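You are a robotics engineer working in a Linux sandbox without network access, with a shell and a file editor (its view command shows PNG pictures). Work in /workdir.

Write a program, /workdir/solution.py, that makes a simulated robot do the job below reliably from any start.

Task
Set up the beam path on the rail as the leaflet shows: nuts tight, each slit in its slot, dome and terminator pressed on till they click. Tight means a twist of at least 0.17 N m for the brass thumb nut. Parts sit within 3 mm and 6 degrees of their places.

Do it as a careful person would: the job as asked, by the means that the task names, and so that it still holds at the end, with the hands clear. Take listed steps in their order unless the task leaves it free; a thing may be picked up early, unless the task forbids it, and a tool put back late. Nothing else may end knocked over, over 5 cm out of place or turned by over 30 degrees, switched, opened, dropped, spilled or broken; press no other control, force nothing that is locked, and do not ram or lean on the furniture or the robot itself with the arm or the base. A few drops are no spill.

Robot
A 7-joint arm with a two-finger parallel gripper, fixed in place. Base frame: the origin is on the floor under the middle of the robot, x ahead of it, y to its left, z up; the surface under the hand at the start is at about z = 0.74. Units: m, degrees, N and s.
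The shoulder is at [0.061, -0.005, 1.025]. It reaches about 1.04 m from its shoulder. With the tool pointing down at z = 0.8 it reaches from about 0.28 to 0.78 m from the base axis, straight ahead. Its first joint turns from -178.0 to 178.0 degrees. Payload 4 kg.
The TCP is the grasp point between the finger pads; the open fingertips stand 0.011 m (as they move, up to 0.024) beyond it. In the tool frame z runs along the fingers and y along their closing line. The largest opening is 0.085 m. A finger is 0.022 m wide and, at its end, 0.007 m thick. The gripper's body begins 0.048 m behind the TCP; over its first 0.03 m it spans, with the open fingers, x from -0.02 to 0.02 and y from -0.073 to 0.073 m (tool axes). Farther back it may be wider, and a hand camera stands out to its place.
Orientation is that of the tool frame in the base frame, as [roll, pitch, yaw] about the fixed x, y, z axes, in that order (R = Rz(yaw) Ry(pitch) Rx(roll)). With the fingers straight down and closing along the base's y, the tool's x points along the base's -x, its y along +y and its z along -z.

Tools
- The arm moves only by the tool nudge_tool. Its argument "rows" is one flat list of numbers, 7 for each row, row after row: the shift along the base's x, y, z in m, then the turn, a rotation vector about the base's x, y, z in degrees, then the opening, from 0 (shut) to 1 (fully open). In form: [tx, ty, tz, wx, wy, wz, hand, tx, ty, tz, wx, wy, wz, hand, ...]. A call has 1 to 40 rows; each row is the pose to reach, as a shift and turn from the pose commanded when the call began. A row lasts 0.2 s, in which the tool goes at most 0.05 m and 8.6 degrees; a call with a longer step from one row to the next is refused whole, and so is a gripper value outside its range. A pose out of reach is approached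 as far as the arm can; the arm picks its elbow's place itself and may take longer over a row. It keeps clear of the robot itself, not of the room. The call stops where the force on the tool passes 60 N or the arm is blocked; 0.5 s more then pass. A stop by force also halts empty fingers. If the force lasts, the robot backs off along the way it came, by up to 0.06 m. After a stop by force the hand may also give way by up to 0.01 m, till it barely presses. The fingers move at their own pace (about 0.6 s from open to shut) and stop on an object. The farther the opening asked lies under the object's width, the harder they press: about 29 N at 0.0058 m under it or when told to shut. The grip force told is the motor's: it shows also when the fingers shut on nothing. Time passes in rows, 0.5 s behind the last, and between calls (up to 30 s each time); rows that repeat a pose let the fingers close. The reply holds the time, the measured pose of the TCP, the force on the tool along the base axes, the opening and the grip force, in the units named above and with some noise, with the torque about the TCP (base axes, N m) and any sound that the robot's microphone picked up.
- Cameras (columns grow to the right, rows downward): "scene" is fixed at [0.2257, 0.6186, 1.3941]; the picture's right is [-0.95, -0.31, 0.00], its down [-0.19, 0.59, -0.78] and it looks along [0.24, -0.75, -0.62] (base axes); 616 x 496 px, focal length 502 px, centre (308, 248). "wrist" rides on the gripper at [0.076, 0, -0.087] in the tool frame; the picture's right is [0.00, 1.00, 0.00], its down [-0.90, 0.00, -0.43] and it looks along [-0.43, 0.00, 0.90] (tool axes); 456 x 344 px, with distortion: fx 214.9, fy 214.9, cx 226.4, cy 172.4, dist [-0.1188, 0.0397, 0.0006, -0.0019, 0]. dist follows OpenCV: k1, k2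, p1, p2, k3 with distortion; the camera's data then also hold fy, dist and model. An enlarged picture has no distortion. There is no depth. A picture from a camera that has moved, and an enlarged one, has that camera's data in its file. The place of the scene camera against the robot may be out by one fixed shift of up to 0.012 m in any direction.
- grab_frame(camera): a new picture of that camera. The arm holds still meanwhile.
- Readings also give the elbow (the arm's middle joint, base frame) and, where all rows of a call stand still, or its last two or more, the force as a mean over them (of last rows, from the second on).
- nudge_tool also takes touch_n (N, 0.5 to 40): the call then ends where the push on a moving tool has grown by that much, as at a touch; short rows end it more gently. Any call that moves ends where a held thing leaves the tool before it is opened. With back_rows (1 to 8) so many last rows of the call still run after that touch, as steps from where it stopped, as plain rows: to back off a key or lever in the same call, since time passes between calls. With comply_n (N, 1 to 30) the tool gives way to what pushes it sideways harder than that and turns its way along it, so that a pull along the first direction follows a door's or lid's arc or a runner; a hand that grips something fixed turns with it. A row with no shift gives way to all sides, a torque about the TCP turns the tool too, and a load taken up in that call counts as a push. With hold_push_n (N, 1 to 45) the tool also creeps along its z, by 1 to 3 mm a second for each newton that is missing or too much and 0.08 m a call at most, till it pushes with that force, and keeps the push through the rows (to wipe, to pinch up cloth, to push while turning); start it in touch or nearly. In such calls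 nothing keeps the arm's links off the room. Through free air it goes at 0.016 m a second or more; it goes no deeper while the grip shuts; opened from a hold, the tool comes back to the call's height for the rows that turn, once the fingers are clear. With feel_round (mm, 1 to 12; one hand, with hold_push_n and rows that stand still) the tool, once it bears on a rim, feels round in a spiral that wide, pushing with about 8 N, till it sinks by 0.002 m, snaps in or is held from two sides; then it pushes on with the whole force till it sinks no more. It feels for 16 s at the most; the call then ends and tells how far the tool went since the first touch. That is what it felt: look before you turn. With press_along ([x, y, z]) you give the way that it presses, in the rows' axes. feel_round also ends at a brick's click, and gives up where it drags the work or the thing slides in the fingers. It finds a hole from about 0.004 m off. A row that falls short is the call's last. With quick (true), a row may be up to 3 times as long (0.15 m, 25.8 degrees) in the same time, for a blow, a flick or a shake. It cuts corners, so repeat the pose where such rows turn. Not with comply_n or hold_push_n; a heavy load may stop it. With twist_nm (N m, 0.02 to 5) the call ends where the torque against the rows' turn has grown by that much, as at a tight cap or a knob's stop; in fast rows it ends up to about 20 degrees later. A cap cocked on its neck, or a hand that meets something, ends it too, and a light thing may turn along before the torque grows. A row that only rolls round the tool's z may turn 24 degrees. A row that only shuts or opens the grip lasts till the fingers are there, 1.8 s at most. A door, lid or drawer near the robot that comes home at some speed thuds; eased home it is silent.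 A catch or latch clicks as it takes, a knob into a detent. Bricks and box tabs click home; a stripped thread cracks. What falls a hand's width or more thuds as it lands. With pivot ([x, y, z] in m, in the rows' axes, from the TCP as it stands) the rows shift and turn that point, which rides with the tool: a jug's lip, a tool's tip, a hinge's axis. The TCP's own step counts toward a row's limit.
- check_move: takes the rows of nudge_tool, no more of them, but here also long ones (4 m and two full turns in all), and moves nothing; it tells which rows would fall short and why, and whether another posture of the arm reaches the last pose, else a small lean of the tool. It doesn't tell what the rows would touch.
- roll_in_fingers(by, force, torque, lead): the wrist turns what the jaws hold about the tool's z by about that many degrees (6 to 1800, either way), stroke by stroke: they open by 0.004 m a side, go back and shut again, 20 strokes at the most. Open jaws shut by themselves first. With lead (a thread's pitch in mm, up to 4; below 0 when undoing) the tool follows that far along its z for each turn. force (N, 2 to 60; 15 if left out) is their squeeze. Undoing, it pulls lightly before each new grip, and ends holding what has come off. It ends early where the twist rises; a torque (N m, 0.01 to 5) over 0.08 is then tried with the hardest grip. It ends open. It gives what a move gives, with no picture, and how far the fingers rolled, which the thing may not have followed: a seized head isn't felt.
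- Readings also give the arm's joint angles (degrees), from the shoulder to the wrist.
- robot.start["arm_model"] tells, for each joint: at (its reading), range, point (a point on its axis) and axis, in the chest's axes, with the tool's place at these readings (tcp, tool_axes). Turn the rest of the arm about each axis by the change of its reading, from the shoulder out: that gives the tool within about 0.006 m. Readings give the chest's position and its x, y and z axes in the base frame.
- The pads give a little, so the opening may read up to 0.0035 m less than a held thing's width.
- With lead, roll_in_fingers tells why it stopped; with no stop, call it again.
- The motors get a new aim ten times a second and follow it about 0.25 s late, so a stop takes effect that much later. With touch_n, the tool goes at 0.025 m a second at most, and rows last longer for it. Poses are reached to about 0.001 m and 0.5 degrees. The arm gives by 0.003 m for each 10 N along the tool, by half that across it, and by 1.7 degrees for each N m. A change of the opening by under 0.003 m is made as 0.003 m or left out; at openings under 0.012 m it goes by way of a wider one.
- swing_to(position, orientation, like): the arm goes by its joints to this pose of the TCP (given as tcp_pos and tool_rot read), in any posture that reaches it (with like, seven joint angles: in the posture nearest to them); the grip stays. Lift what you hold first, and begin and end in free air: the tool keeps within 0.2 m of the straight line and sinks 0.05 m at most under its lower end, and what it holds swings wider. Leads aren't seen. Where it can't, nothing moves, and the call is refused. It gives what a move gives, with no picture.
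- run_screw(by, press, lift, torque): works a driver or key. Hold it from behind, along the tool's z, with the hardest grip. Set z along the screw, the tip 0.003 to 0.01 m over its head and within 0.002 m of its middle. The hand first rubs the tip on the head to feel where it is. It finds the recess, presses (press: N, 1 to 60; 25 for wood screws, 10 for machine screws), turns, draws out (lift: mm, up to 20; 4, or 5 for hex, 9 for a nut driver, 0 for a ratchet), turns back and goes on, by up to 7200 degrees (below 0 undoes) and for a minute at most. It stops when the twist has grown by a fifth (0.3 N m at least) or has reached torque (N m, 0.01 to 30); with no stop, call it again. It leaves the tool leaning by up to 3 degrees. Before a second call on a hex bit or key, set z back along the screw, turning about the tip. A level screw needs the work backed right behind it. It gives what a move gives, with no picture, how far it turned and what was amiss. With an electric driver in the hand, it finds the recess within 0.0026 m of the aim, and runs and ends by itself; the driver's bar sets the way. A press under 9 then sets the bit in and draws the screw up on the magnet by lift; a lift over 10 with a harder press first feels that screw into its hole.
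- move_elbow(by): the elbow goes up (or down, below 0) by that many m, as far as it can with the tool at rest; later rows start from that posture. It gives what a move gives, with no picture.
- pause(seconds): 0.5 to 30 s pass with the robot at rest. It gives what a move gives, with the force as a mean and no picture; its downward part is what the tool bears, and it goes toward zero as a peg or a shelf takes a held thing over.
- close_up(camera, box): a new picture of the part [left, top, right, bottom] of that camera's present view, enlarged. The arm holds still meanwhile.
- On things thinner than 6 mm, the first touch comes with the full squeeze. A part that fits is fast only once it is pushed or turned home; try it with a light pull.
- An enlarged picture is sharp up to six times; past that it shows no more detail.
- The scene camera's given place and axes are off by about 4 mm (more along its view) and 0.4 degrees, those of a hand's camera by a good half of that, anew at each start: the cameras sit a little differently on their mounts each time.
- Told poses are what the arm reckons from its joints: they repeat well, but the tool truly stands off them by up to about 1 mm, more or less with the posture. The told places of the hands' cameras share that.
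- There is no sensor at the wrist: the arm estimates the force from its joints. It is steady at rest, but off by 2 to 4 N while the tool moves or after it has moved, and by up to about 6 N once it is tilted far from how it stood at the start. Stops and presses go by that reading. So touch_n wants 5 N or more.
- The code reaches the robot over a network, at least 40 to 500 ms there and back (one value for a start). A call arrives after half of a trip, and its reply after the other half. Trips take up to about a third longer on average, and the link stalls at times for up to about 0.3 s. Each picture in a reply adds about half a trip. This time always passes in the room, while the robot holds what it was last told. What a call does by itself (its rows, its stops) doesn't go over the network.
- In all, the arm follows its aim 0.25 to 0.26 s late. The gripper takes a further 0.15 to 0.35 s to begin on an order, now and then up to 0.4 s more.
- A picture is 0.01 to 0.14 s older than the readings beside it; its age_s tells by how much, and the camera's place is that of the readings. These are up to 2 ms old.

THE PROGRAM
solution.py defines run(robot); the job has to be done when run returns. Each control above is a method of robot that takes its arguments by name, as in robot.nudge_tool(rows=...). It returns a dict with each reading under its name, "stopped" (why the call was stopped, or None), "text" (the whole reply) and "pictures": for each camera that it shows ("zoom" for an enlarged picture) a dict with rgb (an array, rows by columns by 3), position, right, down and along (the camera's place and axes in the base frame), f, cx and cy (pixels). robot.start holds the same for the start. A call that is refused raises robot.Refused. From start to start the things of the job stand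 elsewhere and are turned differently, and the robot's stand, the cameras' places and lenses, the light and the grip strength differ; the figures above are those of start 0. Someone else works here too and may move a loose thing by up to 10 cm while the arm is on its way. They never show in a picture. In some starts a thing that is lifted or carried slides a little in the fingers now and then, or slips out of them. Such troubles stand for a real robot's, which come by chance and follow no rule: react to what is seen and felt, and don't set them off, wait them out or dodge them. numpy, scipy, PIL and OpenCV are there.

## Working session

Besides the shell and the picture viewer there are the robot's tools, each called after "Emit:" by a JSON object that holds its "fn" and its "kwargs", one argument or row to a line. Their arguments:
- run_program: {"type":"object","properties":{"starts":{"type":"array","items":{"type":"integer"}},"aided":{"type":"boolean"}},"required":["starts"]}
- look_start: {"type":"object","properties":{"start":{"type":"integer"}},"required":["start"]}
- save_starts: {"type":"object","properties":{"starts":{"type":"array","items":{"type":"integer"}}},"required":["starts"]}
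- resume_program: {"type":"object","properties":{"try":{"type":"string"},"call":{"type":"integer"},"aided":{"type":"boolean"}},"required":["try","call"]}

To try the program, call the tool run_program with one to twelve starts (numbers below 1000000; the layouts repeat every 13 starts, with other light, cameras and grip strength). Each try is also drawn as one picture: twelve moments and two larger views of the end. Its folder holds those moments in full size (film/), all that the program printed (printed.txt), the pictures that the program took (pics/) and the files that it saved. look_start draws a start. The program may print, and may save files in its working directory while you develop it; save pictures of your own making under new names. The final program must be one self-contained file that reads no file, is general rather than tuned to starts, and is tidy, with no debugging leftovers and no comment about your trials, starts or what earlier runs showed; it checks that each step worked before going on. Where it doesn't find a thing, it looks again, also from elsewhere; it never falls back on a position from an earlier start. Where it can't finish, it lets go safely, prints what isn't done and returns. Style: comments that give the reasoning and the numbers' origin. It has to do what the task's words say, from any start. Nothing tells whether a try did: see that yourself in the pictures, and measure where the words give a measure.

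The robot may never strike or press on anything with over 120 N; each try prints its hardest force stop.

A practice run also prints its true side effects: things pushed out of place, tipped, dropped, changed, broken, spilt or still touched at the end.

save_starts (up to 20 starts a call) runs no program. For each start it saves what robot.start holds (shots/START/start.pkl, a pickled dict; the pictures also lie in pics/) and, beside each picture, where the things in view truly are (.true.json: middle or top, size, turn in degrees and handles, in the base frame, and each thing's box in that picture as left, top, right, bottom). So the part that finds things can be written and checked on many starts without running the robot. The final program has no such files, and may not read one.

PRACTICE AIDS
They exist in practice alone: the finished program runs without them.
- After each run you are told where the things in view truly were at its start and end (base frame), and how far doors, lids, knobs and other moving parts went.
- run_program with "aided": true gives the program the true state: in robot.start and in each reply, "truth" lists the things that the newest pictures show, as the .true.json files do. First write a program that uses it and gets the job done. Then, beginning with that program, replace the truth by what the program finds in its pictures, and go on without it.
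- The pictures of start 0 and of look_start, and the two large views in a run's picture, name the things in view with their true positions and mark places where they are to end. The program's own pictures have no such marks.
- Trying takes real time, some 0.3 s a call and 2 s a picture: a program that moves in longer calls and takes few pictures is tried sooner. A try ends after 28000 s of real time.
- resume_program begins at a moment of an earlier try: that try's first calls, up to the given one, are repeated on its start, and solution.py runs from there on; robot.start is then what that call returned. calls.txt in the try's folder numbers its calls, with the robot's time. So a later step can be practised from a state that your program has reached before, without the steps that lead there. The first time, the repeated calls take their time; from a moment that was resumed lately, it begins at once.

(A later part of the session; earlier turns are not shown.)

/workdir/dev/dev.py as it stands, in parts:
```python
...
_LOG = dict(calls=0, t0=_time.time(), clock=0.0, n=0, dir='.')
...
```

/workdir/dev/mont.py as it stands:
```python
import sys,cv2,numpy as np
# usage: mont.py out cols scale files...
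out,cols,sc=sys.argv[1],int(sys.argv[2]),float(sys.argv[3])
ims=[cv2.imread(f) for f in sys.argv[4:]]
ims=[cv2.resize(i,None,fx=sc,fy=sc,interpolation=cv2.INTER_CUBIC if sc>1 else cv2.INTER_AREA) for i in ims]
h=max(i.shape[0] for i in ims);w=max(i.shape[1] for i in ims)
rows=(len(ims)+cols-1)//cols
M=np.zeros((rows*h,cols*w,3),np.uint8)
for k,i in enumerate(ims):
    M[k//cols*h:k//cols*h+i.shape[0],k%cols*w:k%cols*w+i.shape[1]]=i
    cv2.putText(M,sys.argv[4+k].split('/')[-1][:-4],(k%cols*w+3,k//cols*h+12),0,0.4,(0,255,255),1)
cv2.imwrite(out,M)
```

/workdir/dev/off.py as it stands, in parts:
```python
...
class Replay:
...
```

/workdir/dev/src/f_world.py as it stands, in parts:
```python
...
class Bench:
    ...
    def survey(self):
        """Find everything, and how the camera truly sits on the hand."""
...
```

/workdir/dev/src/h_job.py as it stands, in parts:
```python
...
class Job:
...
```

View /workdir/pics/m.png

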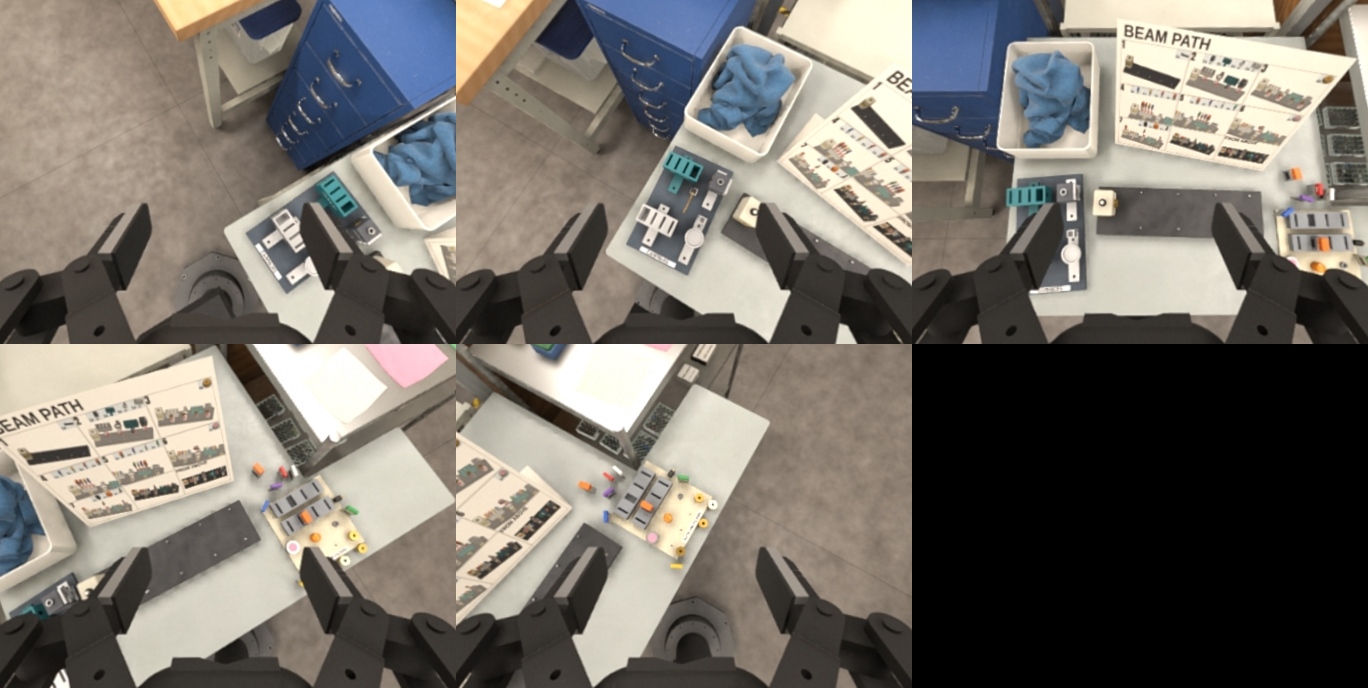

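```bash
cd /workdir; export OMP_NUM_THREADS=1 OPENBLAS_NUM_THREADS=1; cat > dev/t23.py <<'E'
exec(open('/workdir/dev/off.py').read())
import resource
_log=log
def log(*a): print(int(resource.getrusage(0).ru_maxrss/1024),'MB',int(time.time()-_LOG['t0']),*a,flush=True)
rb=Replay(sys.argv[1]);job=Job(rb)
try: job.bench.survey()
except rb.End as e: print(e)
E
timeout 560 python3 dev/t23.py 016_start30 | cut -c1-150; cat runs/016_start30/calls.txt | tail -3; ls runs/016_start30 | head -20
```

```text
520 MB 5 overview [('rail', 0.36, array([ 0.615, -0.061]), -91), ('tray', 0.48, array([ 0.499, -0.426]), 0), ('mat', 0.32, array([0.57, 0.27]), -1), (
520 MB 5   elbow 0.023867028391308942 [ 27.9  32.7  26.   73.7 -28.4  76.4 -79. ]
520 MB 7 mount [-0.1 -0.6  2.2] [-0.238 -0.444 -0.099]
520 MB 8   candidates teal [0.51]
520 MB 9   candidates silver [0.45]
520 MB 11   candidates detector [0.48]
520 MB 12   candidates stage [0.59]
534 MB 13   candidates screen [0.41]
534 MB 13 found teal 0.5065484592240748 [0.647 0.314 0.772] tilt 0
536 MB 13 found silver 0.4385968010657757 [0.497 0.315 0.772] tilt 0
536 MB 13 found detector 0.47851326947746586 [0.646 0.21  0.782] tilt 0
536 MB 13 found stage 0.5948491683576642 [0.505 0.212 0.762] tilt 0
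536 MB 13 found screen 0.41243951581131194 [0.589 0.263 0.774] tilt 3
784 MB 15   candidates red [0.29, 0.48]
788 MB 16   candidates blue [0.34, 0.25]
804 MB 18   candidates green [0.48, 0.49]
820 MB 20   candidates purple [0.55, 0.38]
1419 MB 23   candidates orange [0.7, 0.73, 0.24]
1419 MB 25   candidates powder [0.56, 0.38]
1419 MB 26   candidates dome [0.75, 0.75]
1419 MB 28   candidates yellow [0.32, 0.35]
1419 MB 30   candidates nut [0.67, 0.63, 0.66, 0.63, 0.66]
1419 MB 33   candidates terminator [0.47, 0.17, 0.13, 0.12, 0.1]
1460 MB 38   candidates white [0.6, 0.28, 0.29, 0.2, 0.59]
1460 MB 39 found red 0.4972563790916729 [ 0.627 -0.366  0.763] tilt 2
1460 MB 40 found blue 0.3384748569738055 [ 0.686 -0.375  0.763] tilt 12
1460 MB 40 found green 0.49402611960105586 [ 0.486 -0.559  0.755] tilt 90
1460 MB 40 found purple 0.5511256485720148 [ 0.526 -0.441  0.774] tilt 0
1460 MB 40 found orange 0.7285815619658007 [ 0.601 -0.299  0.755] tilt 70
1460 MB 40 found orange 0.6900305081068105 [ 0.582 -0.401  0.774] tilt 0
1460 MB 40 found powder 0.5575534830527455 [ 0.489 -0.193  0.749] tilt 2
1460 MB 40 found dome 0.7492512700821724 [ 0.469 -0.425  0.76 ] tilt 0
1460 MB 41 found yellow 0.4915118958703727 [ 0.515 -0.515  0.771] tilt 0
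1460 MB 41 found nut 0.6668023267515658 [ 0.383 -0.451  0.752] tilt 55
1460 MB 41 found nut 0.656870592127242 [ 0.579 -0.529  0.749] tilt 14
1460 MB 41 found nut 0.6262006926189554 [ 0.384 -0.323  0.751] tilt 57
1460 MB 42 found terminator 0.47262151282736375 [ 0.376 -0.508  0.748] tilt 89
1460 MB 42 found white 0.5952428398600816 [ 0.657 -0.444  0.763] tilt 0
end of record
54 74.0 s close_up
55 74.0 s close_up
56 74.1 s close_up
calls.log
calls.pkl
calls.txt
film
film.png
log.txt
o056_01_found.jpg
o056_02_found.jpg
o056_03_found.jpg
o056_04_found.jpg
o056_05_found.jpg
pics
printed.txt
solution.py
```

```bash
cd /workdir; ls runs/006_start2 runs/006_start2/pics | head -40; ls shots | head -30; cat dev/t9.py; cat dev/x_collect.py | head -60
```

```text
runs/006_start2:
calls.txt
film
film.png
pics
printed.txt
solution.py

runs/006_start2/pics:
000_scene.json
000_scene.png
000_wrist.json
000_wrist.png
003_wrist.json
003_wrist.png
004_zoom.json
004_zoom.png
005_zoom.json
005_zoom.png
006_zoom.json
006_zoom.png
007_zoom.json
007_zoom.png
008_zoom.json
008_zoom.png
009_zoom.json
009_zoom.png
012_wrist.json
012_wrist.png
013_zoom.json
013_zoom.png
014_zoom.json
014_zoom.png
015_zoom.json
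015_zoom.png
016_zoom.json
016_zoom.png
017_zoom.json
017_zoom.png
018_zoom.json
0
1
10
11
12
13
14
15
16
17
18
19
2
20
21
22
23
24
25
3
4
5
6
7
8
9
from pm import *
import time,pickle
np.set_printoptions(precision=3,suppress=True,linewidth=200)
P.update(pt=2.2,ot=7.8,pw=14.8,ow0=10,ow1=24,owy=8)
if os.path.exists('dims.pkl'): P.update(pickle.load(open('dims.pkl','rb')))
N=dict(red=1,blue=1,green=1,purple=1,orange=2,powder=1,dome=1,yellow=1,nut=4,terminator=1,white=1)
SH_={k:MAKE[k](P) for k in N}
def crop(t,V,th):
    o=[]
    for v in closest_views(V,t.centre,0.03)[:3]:
        im=overlay(v,[t],th,2);c=(v.project(t.centre)*2).astype(int);im=cv2.copyMakeBorder(im,130,130,130,130,0);c=np.clip(c,0,v.size*2);o.append(cv2.resize(im[c[1]:c[1]+260,c[0]:c[0]+260],(156,156),interpolation=cv2.INTER_AREA))
    while len(o)<3:o.append(np.zeros((156,156,3),np.uint8))
    return np.hstack(o)
if __name__=='__main__':
  for l in map(int,sys.argv[1:]):
    t0=time.time();m,V,T=survey(l);c=T.T[:3,3];vo=Votes(V,c+[-.25,-.25,.003],c+[.25,.25,.065]);known=[T];ims=[];log=''
    r=[t for t in truth(l) if 'rail' in t['name']][0];R=turn(UP,r['yaw']);known.append(Thing('rail',rail({**P,'rh':19.5,'ry0':-80,'ry1':44.5}),pose(np.r_[r['centre'][:2],.7595]+R@[0,.0175,0],R)))
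    for k,n in N.items():
        hard=k in('white','terminator');res=[]
        for s in vo.peaks(MARK.get(k,k),known,n+(4 if hard else 1)):
            t,sc=best_pose(k,SH_[k],s,V,known);res.append((sc,t))
        res.sort(key=lambda x:-x[0]);res=[r for i,r in enumerate(res) if all(np.linalg.norm(r[1].centre-o[1].centre)>0.011 for o in res[:i])];log+=f' {k}:'+','.join('%.2f'%x[0] for x in res)
        for sc,t in res[:n]: known.append(t);t.score=sc
    for t in known[2:]:
        im=crop(t,V,known);cv2.putText(im,'%s %.2f tilt %d'%(t.name,t.score,angle_between(t.T[:3,2],UP)),(3,12),0,.45,(0,255,255),1);ims.append(im)
    print(l,'%.0fs'%(time.time()-t0),log);sheet(ims,4,f'../pics/f{l}.png');pickle.dump([(t.name,t.T,t.score) for t in known[2:]],open(f'found{l}.pkl','wb'))
import numpy as np, cv2
from scipy.spatial.transform import Rotation as Rot
DOWN=np.diag([-1.,1,-1])
CAM_P=np.array([0.0757,0,-0.0872]); CAM_R=np.array([[0,1,0],[-0.903,0,-0.4297],[-0.4297,0,0.903]]).T
def Rz(a): return Rot.from_euler('z',a,degrees=True).as_matrix()
SH=np.array([0.06,0,1.025])
def posture(p,R):
    z=R[:,2];w=p-0.3095*z-SH;d=np.linalg.norm(w);j1=np.arctan2(w[1],w[0])
    if d>0.725: return None
    j4=np.pi-np.arccos((.4208**2+.3143**2-d*d)/(2*.4208*.3143))
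    j2=np.arccos(w[2]/d)-np.arccos((.4208**2+d*d-.3143**2)/(2*.4208*d))
    rad=np.array([np.cos(j1),np.sin(j1),0]);n=np.array([-rad[1],rad[0],0])
    f=rad*np.sin(j2+j4)+np.array([0,0,np.cos(j2+j4)]);b=np.cross(n,f)
    j6=np.arccos(f@z);j5=np.arctan2(-z@n,z@b);n2=np.cross(f,z);n2/=np.linalg.norm(n2);x0=np.cross(z,n2)
    j7=np.arctan2(-np.cross(x0,R[:,0])@z,x0@R[:,0])
    q=np.degrees([j1,j2,0,j4,j5,j6,j7])
    return q if abs(q[5])<113 and abs(q[6])<165 else None
def proj(c,P):
    P=np.asarray(P,float)-np.array(c['position'])
    x=P@np.array(c['right']);y=P@np.array(c['down']);z=P@np.array(c['along'])
    x=x/z;y=y/z
    if c.get('dist') is not None:
        k1,k2,p1,p2,k3=c['dist'];r=x*x+y*y;g=1+k1*r+k2*r*r
        x,y=x*g,y*g
    return np.stack([x*c['f']+c['cx'],y*c['f']+c['cy']],-1)
def zoom(robot,name,c,P,w):
    H,W=c['rgb'].shape[:2];u,v=proj(c,P);h=c['f']*w/2/np.linalg.norm(P-c['position']);k=h*H/W
    u=np.clip(u,h,W-h);v=np.clip(v,k,H-k)
    return robot.close_up(camera=name,box=[float(u-h),float(v-k),float(u+h),float(v+k)])
def goto(robot,p,R):
    q=posture(p,R)
    r=robot.swing_to(position=[float(x) for x in p],orientation=[float(x) for x in Rot.from_matrix(R).as_euler('xyz',degrees=True)],like=[float(x) for x in q])

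def viewpose(T,C,j7):
    best=None
    for yaw in range(0,360,10):
        for tilt in (0,10,20,30,40):
            az=np.arctan2(C[1],C[0]-0.06)
            R=Rot.from_rotvec(np.radians(tilt)*np.array([np.sin(az),-np.cos(az),0])).as_matrix()@Rz(yaw)@DOWN
            p=C-R@CAM_P;q=posture(p,R)
            if q is None or p[2]<0.94: continue
            d=(T-C)@R@CAM_R;d/=np.linalg.norm(d)
            cost=np.degrees(np.arccos(d@[0,-0.2,0.979]))+0.05*abs(q[6]-j7)+0.1*tilt
            if best is None or cost<best[0]: best=(cost,p,R)
    return best
def run(robot):
    l=which(robot.start['truth']);Rr,t=room(l)
    T=Rr@[0.47,-0.44,0.76]+t
    print('layout',l)
    k=0
    for az,el in ((170,58),(60,62),(290,62)):
        a=np.radians(az)+np.arctan2(T[1],T[0]-0.06)
        C=T+0.36*np.array([np.cos(a)*np.cos(np.radians(el)),np.sin(a)*np.cos(np.radians(el)),np.sin(np.radians(el))])
        b=viewpose(T,C,0)
        if b is None: print('no view');continue
        goto(robot,b[1],b[2])
        c=robot.grab_frame(camera='wrist')['pictures']['wrist']
        e1=c['right']*[1,1,0];e1/=np.linalg.norm(e1);e2=np.cross([0,0,1],e1)
        for i in (-0.085,0.085):
            for j in (-0.12,0,0.12): zoom(robot,'wrist',c,T+i*e1+j*e2,0.2)
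```

```bash
cd /workdir; sed -n '/^\[258/,/^\[418/p' runs/016_start28/log.txt | grep -v candidates | cut -c1-170 | head -80; ls runs/016_start28/o3[0-5]*; python3 dev/mont.py pics/m.png 4 0.8 $(ls runs/016_start28/o3[0-5]*.jpg | tail -16)
```

```text
[258 587s] confirm green was 0.616 now 0.599 moved [-0.1 -0.  -0.4] 0.332
[258 587s] confirm terminator was 0.575 now 0.566 moved [-0.2  0.  -0.2] 0.323
[258 587s] confirm red was 0.711 now 0.566 moved [ 0.1 -0.2  0.2] 0.841
[258 587s] confirm orange was 0.248 now 0.0915 moved [-2.1  0.1  0. ] 3.35
[258 587s] confirm powder was 0.235 now 0.161 moved [-0.2  1.2 -2.9] 0.633
[258 596s] found orange 0.418 [ 0.428 -0.451  0.774] tilt 0
[258 596s] found nut 0.535 [ 0.321 -0.546  0.755] tilt 2
[258 596s] STATE nut
[258 596s] take nut cost 2.29 lean in part 0 lean 2 tip [0. 0. 4.] 24.8 36.8
[261 609s] confirm nut was 0.535 now 0.676 moved [-0.2  0.   0.1] 1.11
[263 612s]   at grasp: touched False [-0.2 -0.1 -0.3] 0.313 joints [-54.4  56.6  20.8  69.  -19.8  58.2 -72.8] force [1.  0.2 3.4]
[264 614s]   width 25 of 24.8 force [1.3 0.1 3.5]
[265 615s]   held nut support 0.82 of 74 mm like 0.64 change in tool [-0.1  0.3  0.1] [ 0.2  0.6 -0. ]
[269 628s]   held nut support 0.90 of 73 mm like 0.57 change in tool [-0.3  0.4  0.1] [ 0.2 -1.6 -0. ]
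[270 629s] rail support 0.812 moved [-0.2 -0.  -0.1] 0.112
[272 632s]   held nut support 0.89 of 73 mm like 0.62 change in tool [-0.1  0.2  0.1] [ 0.3 -0.6 -0. ]
[273 633s] rail support 0.808 moved [-0.   0.3  0.1] 0.0886
[274 635s]   lined up [ 0.6 -0.  11.4] joints [-48.6  41.9 -18.3  96.7  16.6  42.6  35.3] force [ 0.8 -0.4 -0.6]
[275 639s]   touched True off seat [-0.5  0.2  7.1] force [1.3 0.2 1.3] 
[279 644s] rail support 0.881 moved [0.1 0.2 0. ] 0.0646
[279 644s] confirm nut was 0.43 now 0.667 moved [0.2 0.8 0.2] 0.705
[279 644s]     sits? nut [0.2 0.8 0.2] 0.704
[279 644s]     sits? nut [0.2 0.8 0.2] 0.704
[279 644s]     sits? nut [0.2 0.8 0.2] 0.704
[279 644s] STATE orange
[279 645s] take orange cost 1.09 lean in part 0 lean 0 tip [ 0.  0. 31.] 16 28
[281 647s] confirm orange was 0.418 now 0.406 moved [ 0.  -0.1  0.2] 0.703
[283 651s]   at grasp: touched False [ 0.2 -0.4 -0.4] 0.377 joints [-57.6  51.3 -13.3  74.   12.8  56.2  41.8] force [ 3.1 -0.6  1.3]
[284 652s]   width 16 of 16 force [3.5 1.2 2.6]
[285 653s]   held orange support 0.88 of 62 mm like 0.65 change in tool [-0.4  0.8 -0.2] [ 0.4 -1.3 -0.1]
[288 665s]   held orange support 0.73 of 78 mm like 0.66 change in tool [ 0.6 -0.  -0.1] [0.2 2.4 0.1]
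[289 666s] rail support 0.715 moved [-0.4 -0.9  0.2] 0.101
[291 669s]   held orange support 0.76 of 78 mm like 0.67 change in tool [-0.2 -0.3  0.1] [-0.1  0.2  0.2]
[292 670s] rail support 0.748 moved [ 0.3 -0.1 -0.1] 0.119
[293 672s]   lined up [-0.2  0.  30.6] joints [ -7.5  35.  -16.5  95.6  12.4  52.4 -16.1] force [ 2.5 -0.4  2.2]
[294 683s]   touched True off seat [-0.6  0.3  0.3] force [ 1.6 -0.6  2.5] 
[297 687s] rail support 0.784 moved [ 0.1 -0.6 -0.2] 0.171
[297 687s] confirm orange was 0.43 now 0.19 moved [0.5 0.2 0.8] 1.12
[304 702s] confirm orange was 0.43 now 0.381 moved [ 0.3  0.3 -0.2] 0.505
[304 705s]     sits? orange [ 0.3  0.3 -0.2] 0.505
[304 705s]     sits? orange [ 0.3  0.3 -0.2] 0.505
[304 705s] STATE red
[304 706s] take red cost 2.47 lean in part 0 lean 0 tip [ 0.  0. 31.] 30 42
[306 712s] confirm red was 0.711 now 0.76 moved [0.  0.4 0. ] 0.977
[308 716s]   at grasp: touched False [ 0.1 -0.4 -0.2] 0.277 joints [-48.2  67.7 -18.9  39.7  18.8  74.4 122.1] force [ 3.  -1.2  1.8]
[309 717s]   width 30.1 of 30 force [ 2.8 -0.5  1.7]
[310 718s]   held red support 0.86 of 161 mm like 0.74 change in tool [-0.2  0.2  0.3] [-0.2 -0.2 -0.1]
[313 731s]   held red support 0.89 of 161 mm like 0.72 change in tool [0.3 0.3 0.1] [0.4 0.1 0.2]
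[314 732s] rail support 0.751 moved [ 0.2 -0.5 -0.2] 0.154
[316 736s]   held red support 0.83 of 159 mm like 0.72 change in tool [ 0.   0.1 -0.5] [0.2 0.5 0.1]
[317 737s] rail support 0.506 moved [-0.9 -1.9 -0.3] 0.181
[318 739s]   lined up [ 0.4 -0.8 33.9] joints [-14.2  34.5 -22.2  97.7  17.1  51.   73.4] force [ 1.6 -1.2  1.8]
[319 751s]   touched True off seat [0.3 0.1 0.7] force [ 2.1 -0.4  3.3] 
[322 756s] rail support 0.368 moved [-2.5 -1.   0.1] 0.0888
[322 756s] confirm red was 0.43 now 0.267 moved [ 0.1 -0.4  0.1] 2.84
[328 767s] confirm red was 0.43 now 0.0742 moved [1.3 0.3 2.6] 2.29
[328 771s] found red 0.349 [ 0.525 -0.015  0.823] tilt 105
[328 771s] STATE red
[328 772s] take red cost 9.03 lean in part 60 lean 45 tip [-3.5  0.  33. ] 30 42
[331 783s] confirm red was 0.349 now 0.17 moved [-0.2  0.9  0.1] 2.67
[331 783s] TROUBLE the red part is not as it was
[331 783s] STATE red
[331 783s] hunt red [ 0.525 -0.015  0.823]
[346 812s] found red 0.335 [ 0.526 -0.016  0.812] tilt 67
[346 812s] STATE red
[346 813s] take red cost 5.18 lean in part 60 lean 7 tip [ 0.7  0.  34.2] 30 42
[348 823s] confirm red was 0.335 now 0.337 moved [-0.5  0.4 -0.1] 1.86
[350 827s]   at grasp: touched False [ 0.2 -0.3 -0. ] 0.329 joints [ 18.9  35.3  21.5 102.3  -7.4  42.7 -87.8] force [ 1.9 -1.3  2.6]
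[351 830s]   width 30.4 of 30 force [ 1.8 -1.4  2.9]
[352 831s]   held red support 0.63 of 189 mm like 0.46 change in tool [ 0.   0.4 -0.1] [-0.3 -0.1  0.8]
[355 841s]   held red support 0.68 of 217 mm like 0.42 change in tool [-1.  -0.2  1.1] [-0.1 -1.7  0.3]
[356 842s] rail support 0.187 moved [0.1 0.2 0.1] 0.46
[356 842s] TROUBLE the rail is not where it was
[359 866s]   parked at [-0.1 -0.1 -2.4] [ 2.2 -0.4  4.6]
[362 869s] confirm red was 0.43 now 0.0414 moved [ 0.   2.5 -0. ] 2.21
[369 887s] found red 0.567 [ 0.354 -0.18   0.743] tilt 85
[408 922s] find rail 0.0737 [12.   3.4 -6.3]
[408 932s] rail support 0.124 moved [ 0.2 -0.1  0.2] 0.126
[408 932s] take red cost 10.7 lean in part 60 lean 25 tip [-3.5  0.  33. ] 30 42
[410 944s] confirm red was 0.567 now 0.578 moved [0.6 0.3 0.1] 0.535
runs/016_start28/o304_97_confirm.jpg
runs/016_start28/o306_98_confirm.jpg
runs/016_start28/o310_99_held.jpg
runs/016_start28/o313_00_held.jpg
runs/016_start28/o314_01_over.jpg
runs/016_start28/o316_02_held.jpg
runs/016_start28/o317_03_over.jpg
runs/016_start28/o322_04_confirm.jpg
runs/016_start28/o328_05_confirm.jpg
runs/016_start28/o328_06_found.jpg
runs/016_start28/o331_07_confirm.jpg
runs/016_start28/o346_08_found.jpg
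runs/016_start28/o348_09_confirm.jpg
runs/016_start28/o352_10_held.jpg
runs/016_start28/o355_11_held.jpg
```

View /workdir/pics/m.png

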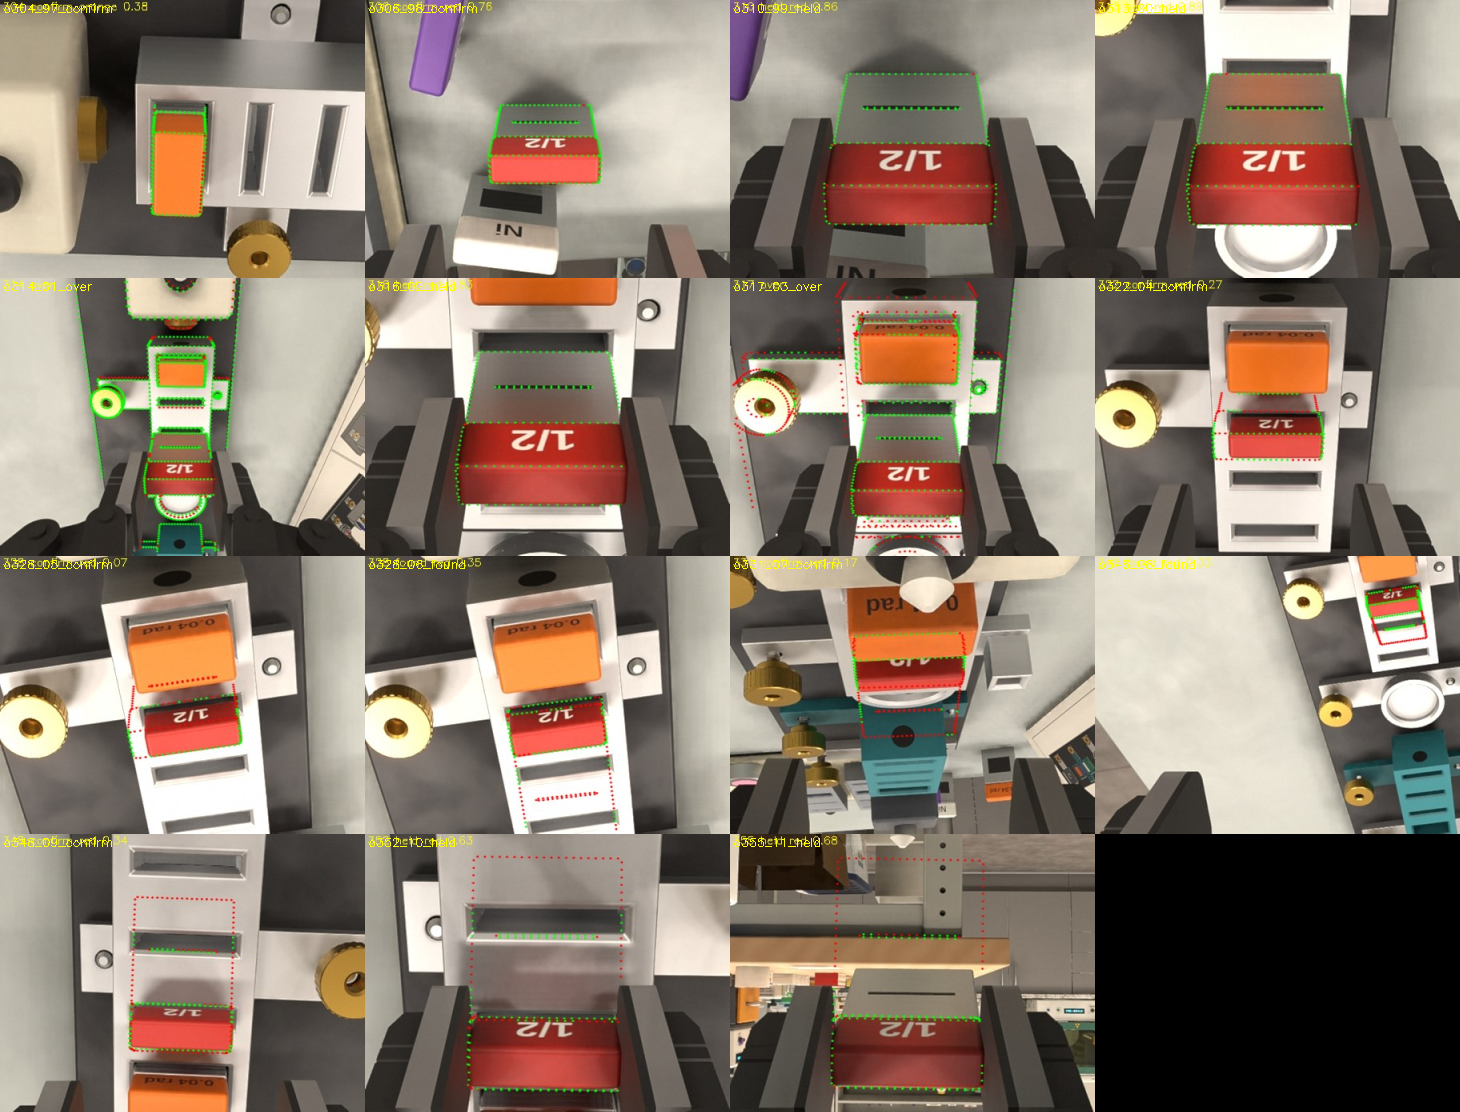

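```bash
cd /workdir; sed -n '/STATE red/,/^\[291/p' runs/016_start29/log.txt | grep -v candidates | cut -c1-170 | head -40; python3 dev/mont.py pics/m.png 4 0.8 runs/016_start29/o056*found*.jpg runs/016_start29/o062*.jpg >/dev/null; python3 dev/mont.py pics/m.png 4 0.8 runs/016_start29/o062*.jpg $(ls runs/016_start29/o2[6-9]*.jpg | tail -14); grep -h "held" runs/016_start2?/log.txt | awk '{print}' | python3 -c "
import sys,re
for l in sys.stdin:
    m=re.findall(r'\[([-\d. e]+)\]',l)
    a,b=[[float(x) for x in s.split()] for s in m[-2:]]
    if max(map(abs,a))>1.2 or max(map(abs,b))>3: print(l.strip()[:150])"
```

```text
[256 594s] STATE red
[256 594s] take red cost 1.82 lean in part 0 lean 20 tip [ 0.  0. 31.] 30 42
[258 597s] confirm red was 0.316 now 0.24 moved [0.2 0.  0.1] 5.93
[260 601s]   at grasp: touched False [-0.2 -0.3 -0.3] 0.317 joints [-24.4  64.1  28.8  52.9 -21.3  51.7  26.7] force [ 0.4 -2.  -1.5]
[261 603s]   width 30.5 of 30 force [-0.3 -0.8 -0.3]
[262 603s]   held red support 0.42 of 161 mm like 0.32 change in tool [-0.4  0.4 -1. ] [0.  1.3 1. ]
[265 616s]   elbow 0.0261 [  5.9  35.4  21.3  84.4 -15.1  62.9 -68.6]
[266 616s]   held red support 0.56 of 161 mm like 0.44 change in tool [ 0.4 -0.1  0.1] [ 0.2 -0.3  0.3]
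[267 617s] rail support 0.764 moved [-0.4  0.7  0.2] 0.258
[269 619s]   held red support 0.60 of 160 mm like 0.45 change in tool [-0.2  0.  -0.2] [0.3 0.3 0.1]
[270 620s] rail support 0.626 moved [-1.3 -0.2  0.1] 0.117
[271 621s]   lined up [ 0.2  0.2 27.2] joints [  4.7  39.4  19.9  87.6 -16.7  56.5 -66.1] force [-0.6 -1.4 -1.4]
[272 624s]   touched True off seat [ 0.1  0.3 26.8] force [-0.8 -0.3 -0.1] 
[273 668s]   felt round 
[274 681s]   touched True off seat [ 4.  -3.3  3.9] force [-1.2 -1.9  0.5] 
[277 685s]   held red support 0.38 of 160 mm like 0.14 change in tool [-0.6  0.1  0.6] [ 0.  -1.1  0.2]
[278 686s] rail support 0.621 moved [-3.4  2.1  0.1] 0.432
[279 687s]   lined up [-0.9  1.1 23.1] joints [  4.9  39.4  20.2  88.3 -16.2  55.6 -65.5] force [-0.4  1.   1.4]
[280 698s]   touched True off seat [-0.5  0.2 11.4] force [-0.7  1.  -0.9] 
[281 718s]   felt round  ; stopped in row 3: it sank and bears again, or is held from two sides; the commanded pose is now the measured one
[282 723s]   touched True off seat [5.2 2.5 1.1] force [-0.3 -1.5 -0.2] 
[285 727s] rail support 0.263 moved [-0.7  1.  -0. ] 0.259
[285 727s] confirm red was 0.43 now 0 moved [ 1.2 -0.7 -2.3] 2.41
[291 738s] confirm red was 0.43 now 0 moved [ 1.7  0.4 -4.5] 0.307
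[291 742s] STATE red
[291 746s] take red cost 11.4 lean in part 45 lean 46 tip [-6.   0.  36.2] 30 42
[300 768s] STATE red
[300 768s] hunt red [ 0.58  -0.094  0.817]
[316 789s] found red 0.252 [ 0.573 -0.093  0.83 ] tilt 145
[316 789s] STATE red
[316 790s] take red cost 15.5 lean in part 135 lean 39 tip [ 0.  13.6 39. ] 9 15
[318 798s]   elbow 0.0154 [-48.8  35.3 -13.7 107.7 -46.3  45.3  68.9]
[319 799s] confirm red was 0.252 now 0.258 moved [-0.5  0.7  0. ] 3.08
[321 803s]   at grasp: touched False [ 0.4  0.  -0.2] 0.379 joints [-46.6  41.8 -17.  107.9 -49.6  37.9  74.3] force [0.6 1.2 1.9]
[322 804s]   width 0 of 9 force [-0.2  1.7  1.9]
[324 806s] TROUBLE the fingers did not close properly on the red part
[324 806s] STATE red
[324 806s] hunt red [ 0.573 -0.092  0.83 ]
[339 825s] confirm powder was 0.739 now 0.665 moved [-0.1 -0.   0. ] 0.268
[339 830s] found red 0.261 [ 0.564 -0.069  0.817] tilt 104
[94 293s]   held silver support 0.83 of 743 mm like 0.45 change in tool [-1.7  0.5  0.2] [-0.1 -0.3 -0. ]
[212 493s]   held nut support 0.78 of 52 mm like 0.57 change in tool [-0.2  0.6  1.4] [ 0.   0.2 -0.2]Traceback (most recent call last):
  File "<string>", line 5, in <module>
    a,b=[[float(x) for x in s.split()] for s in m[-2:]]
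    ^^^
ValueError: not enough values to unpack (expected 2, got 0)
```

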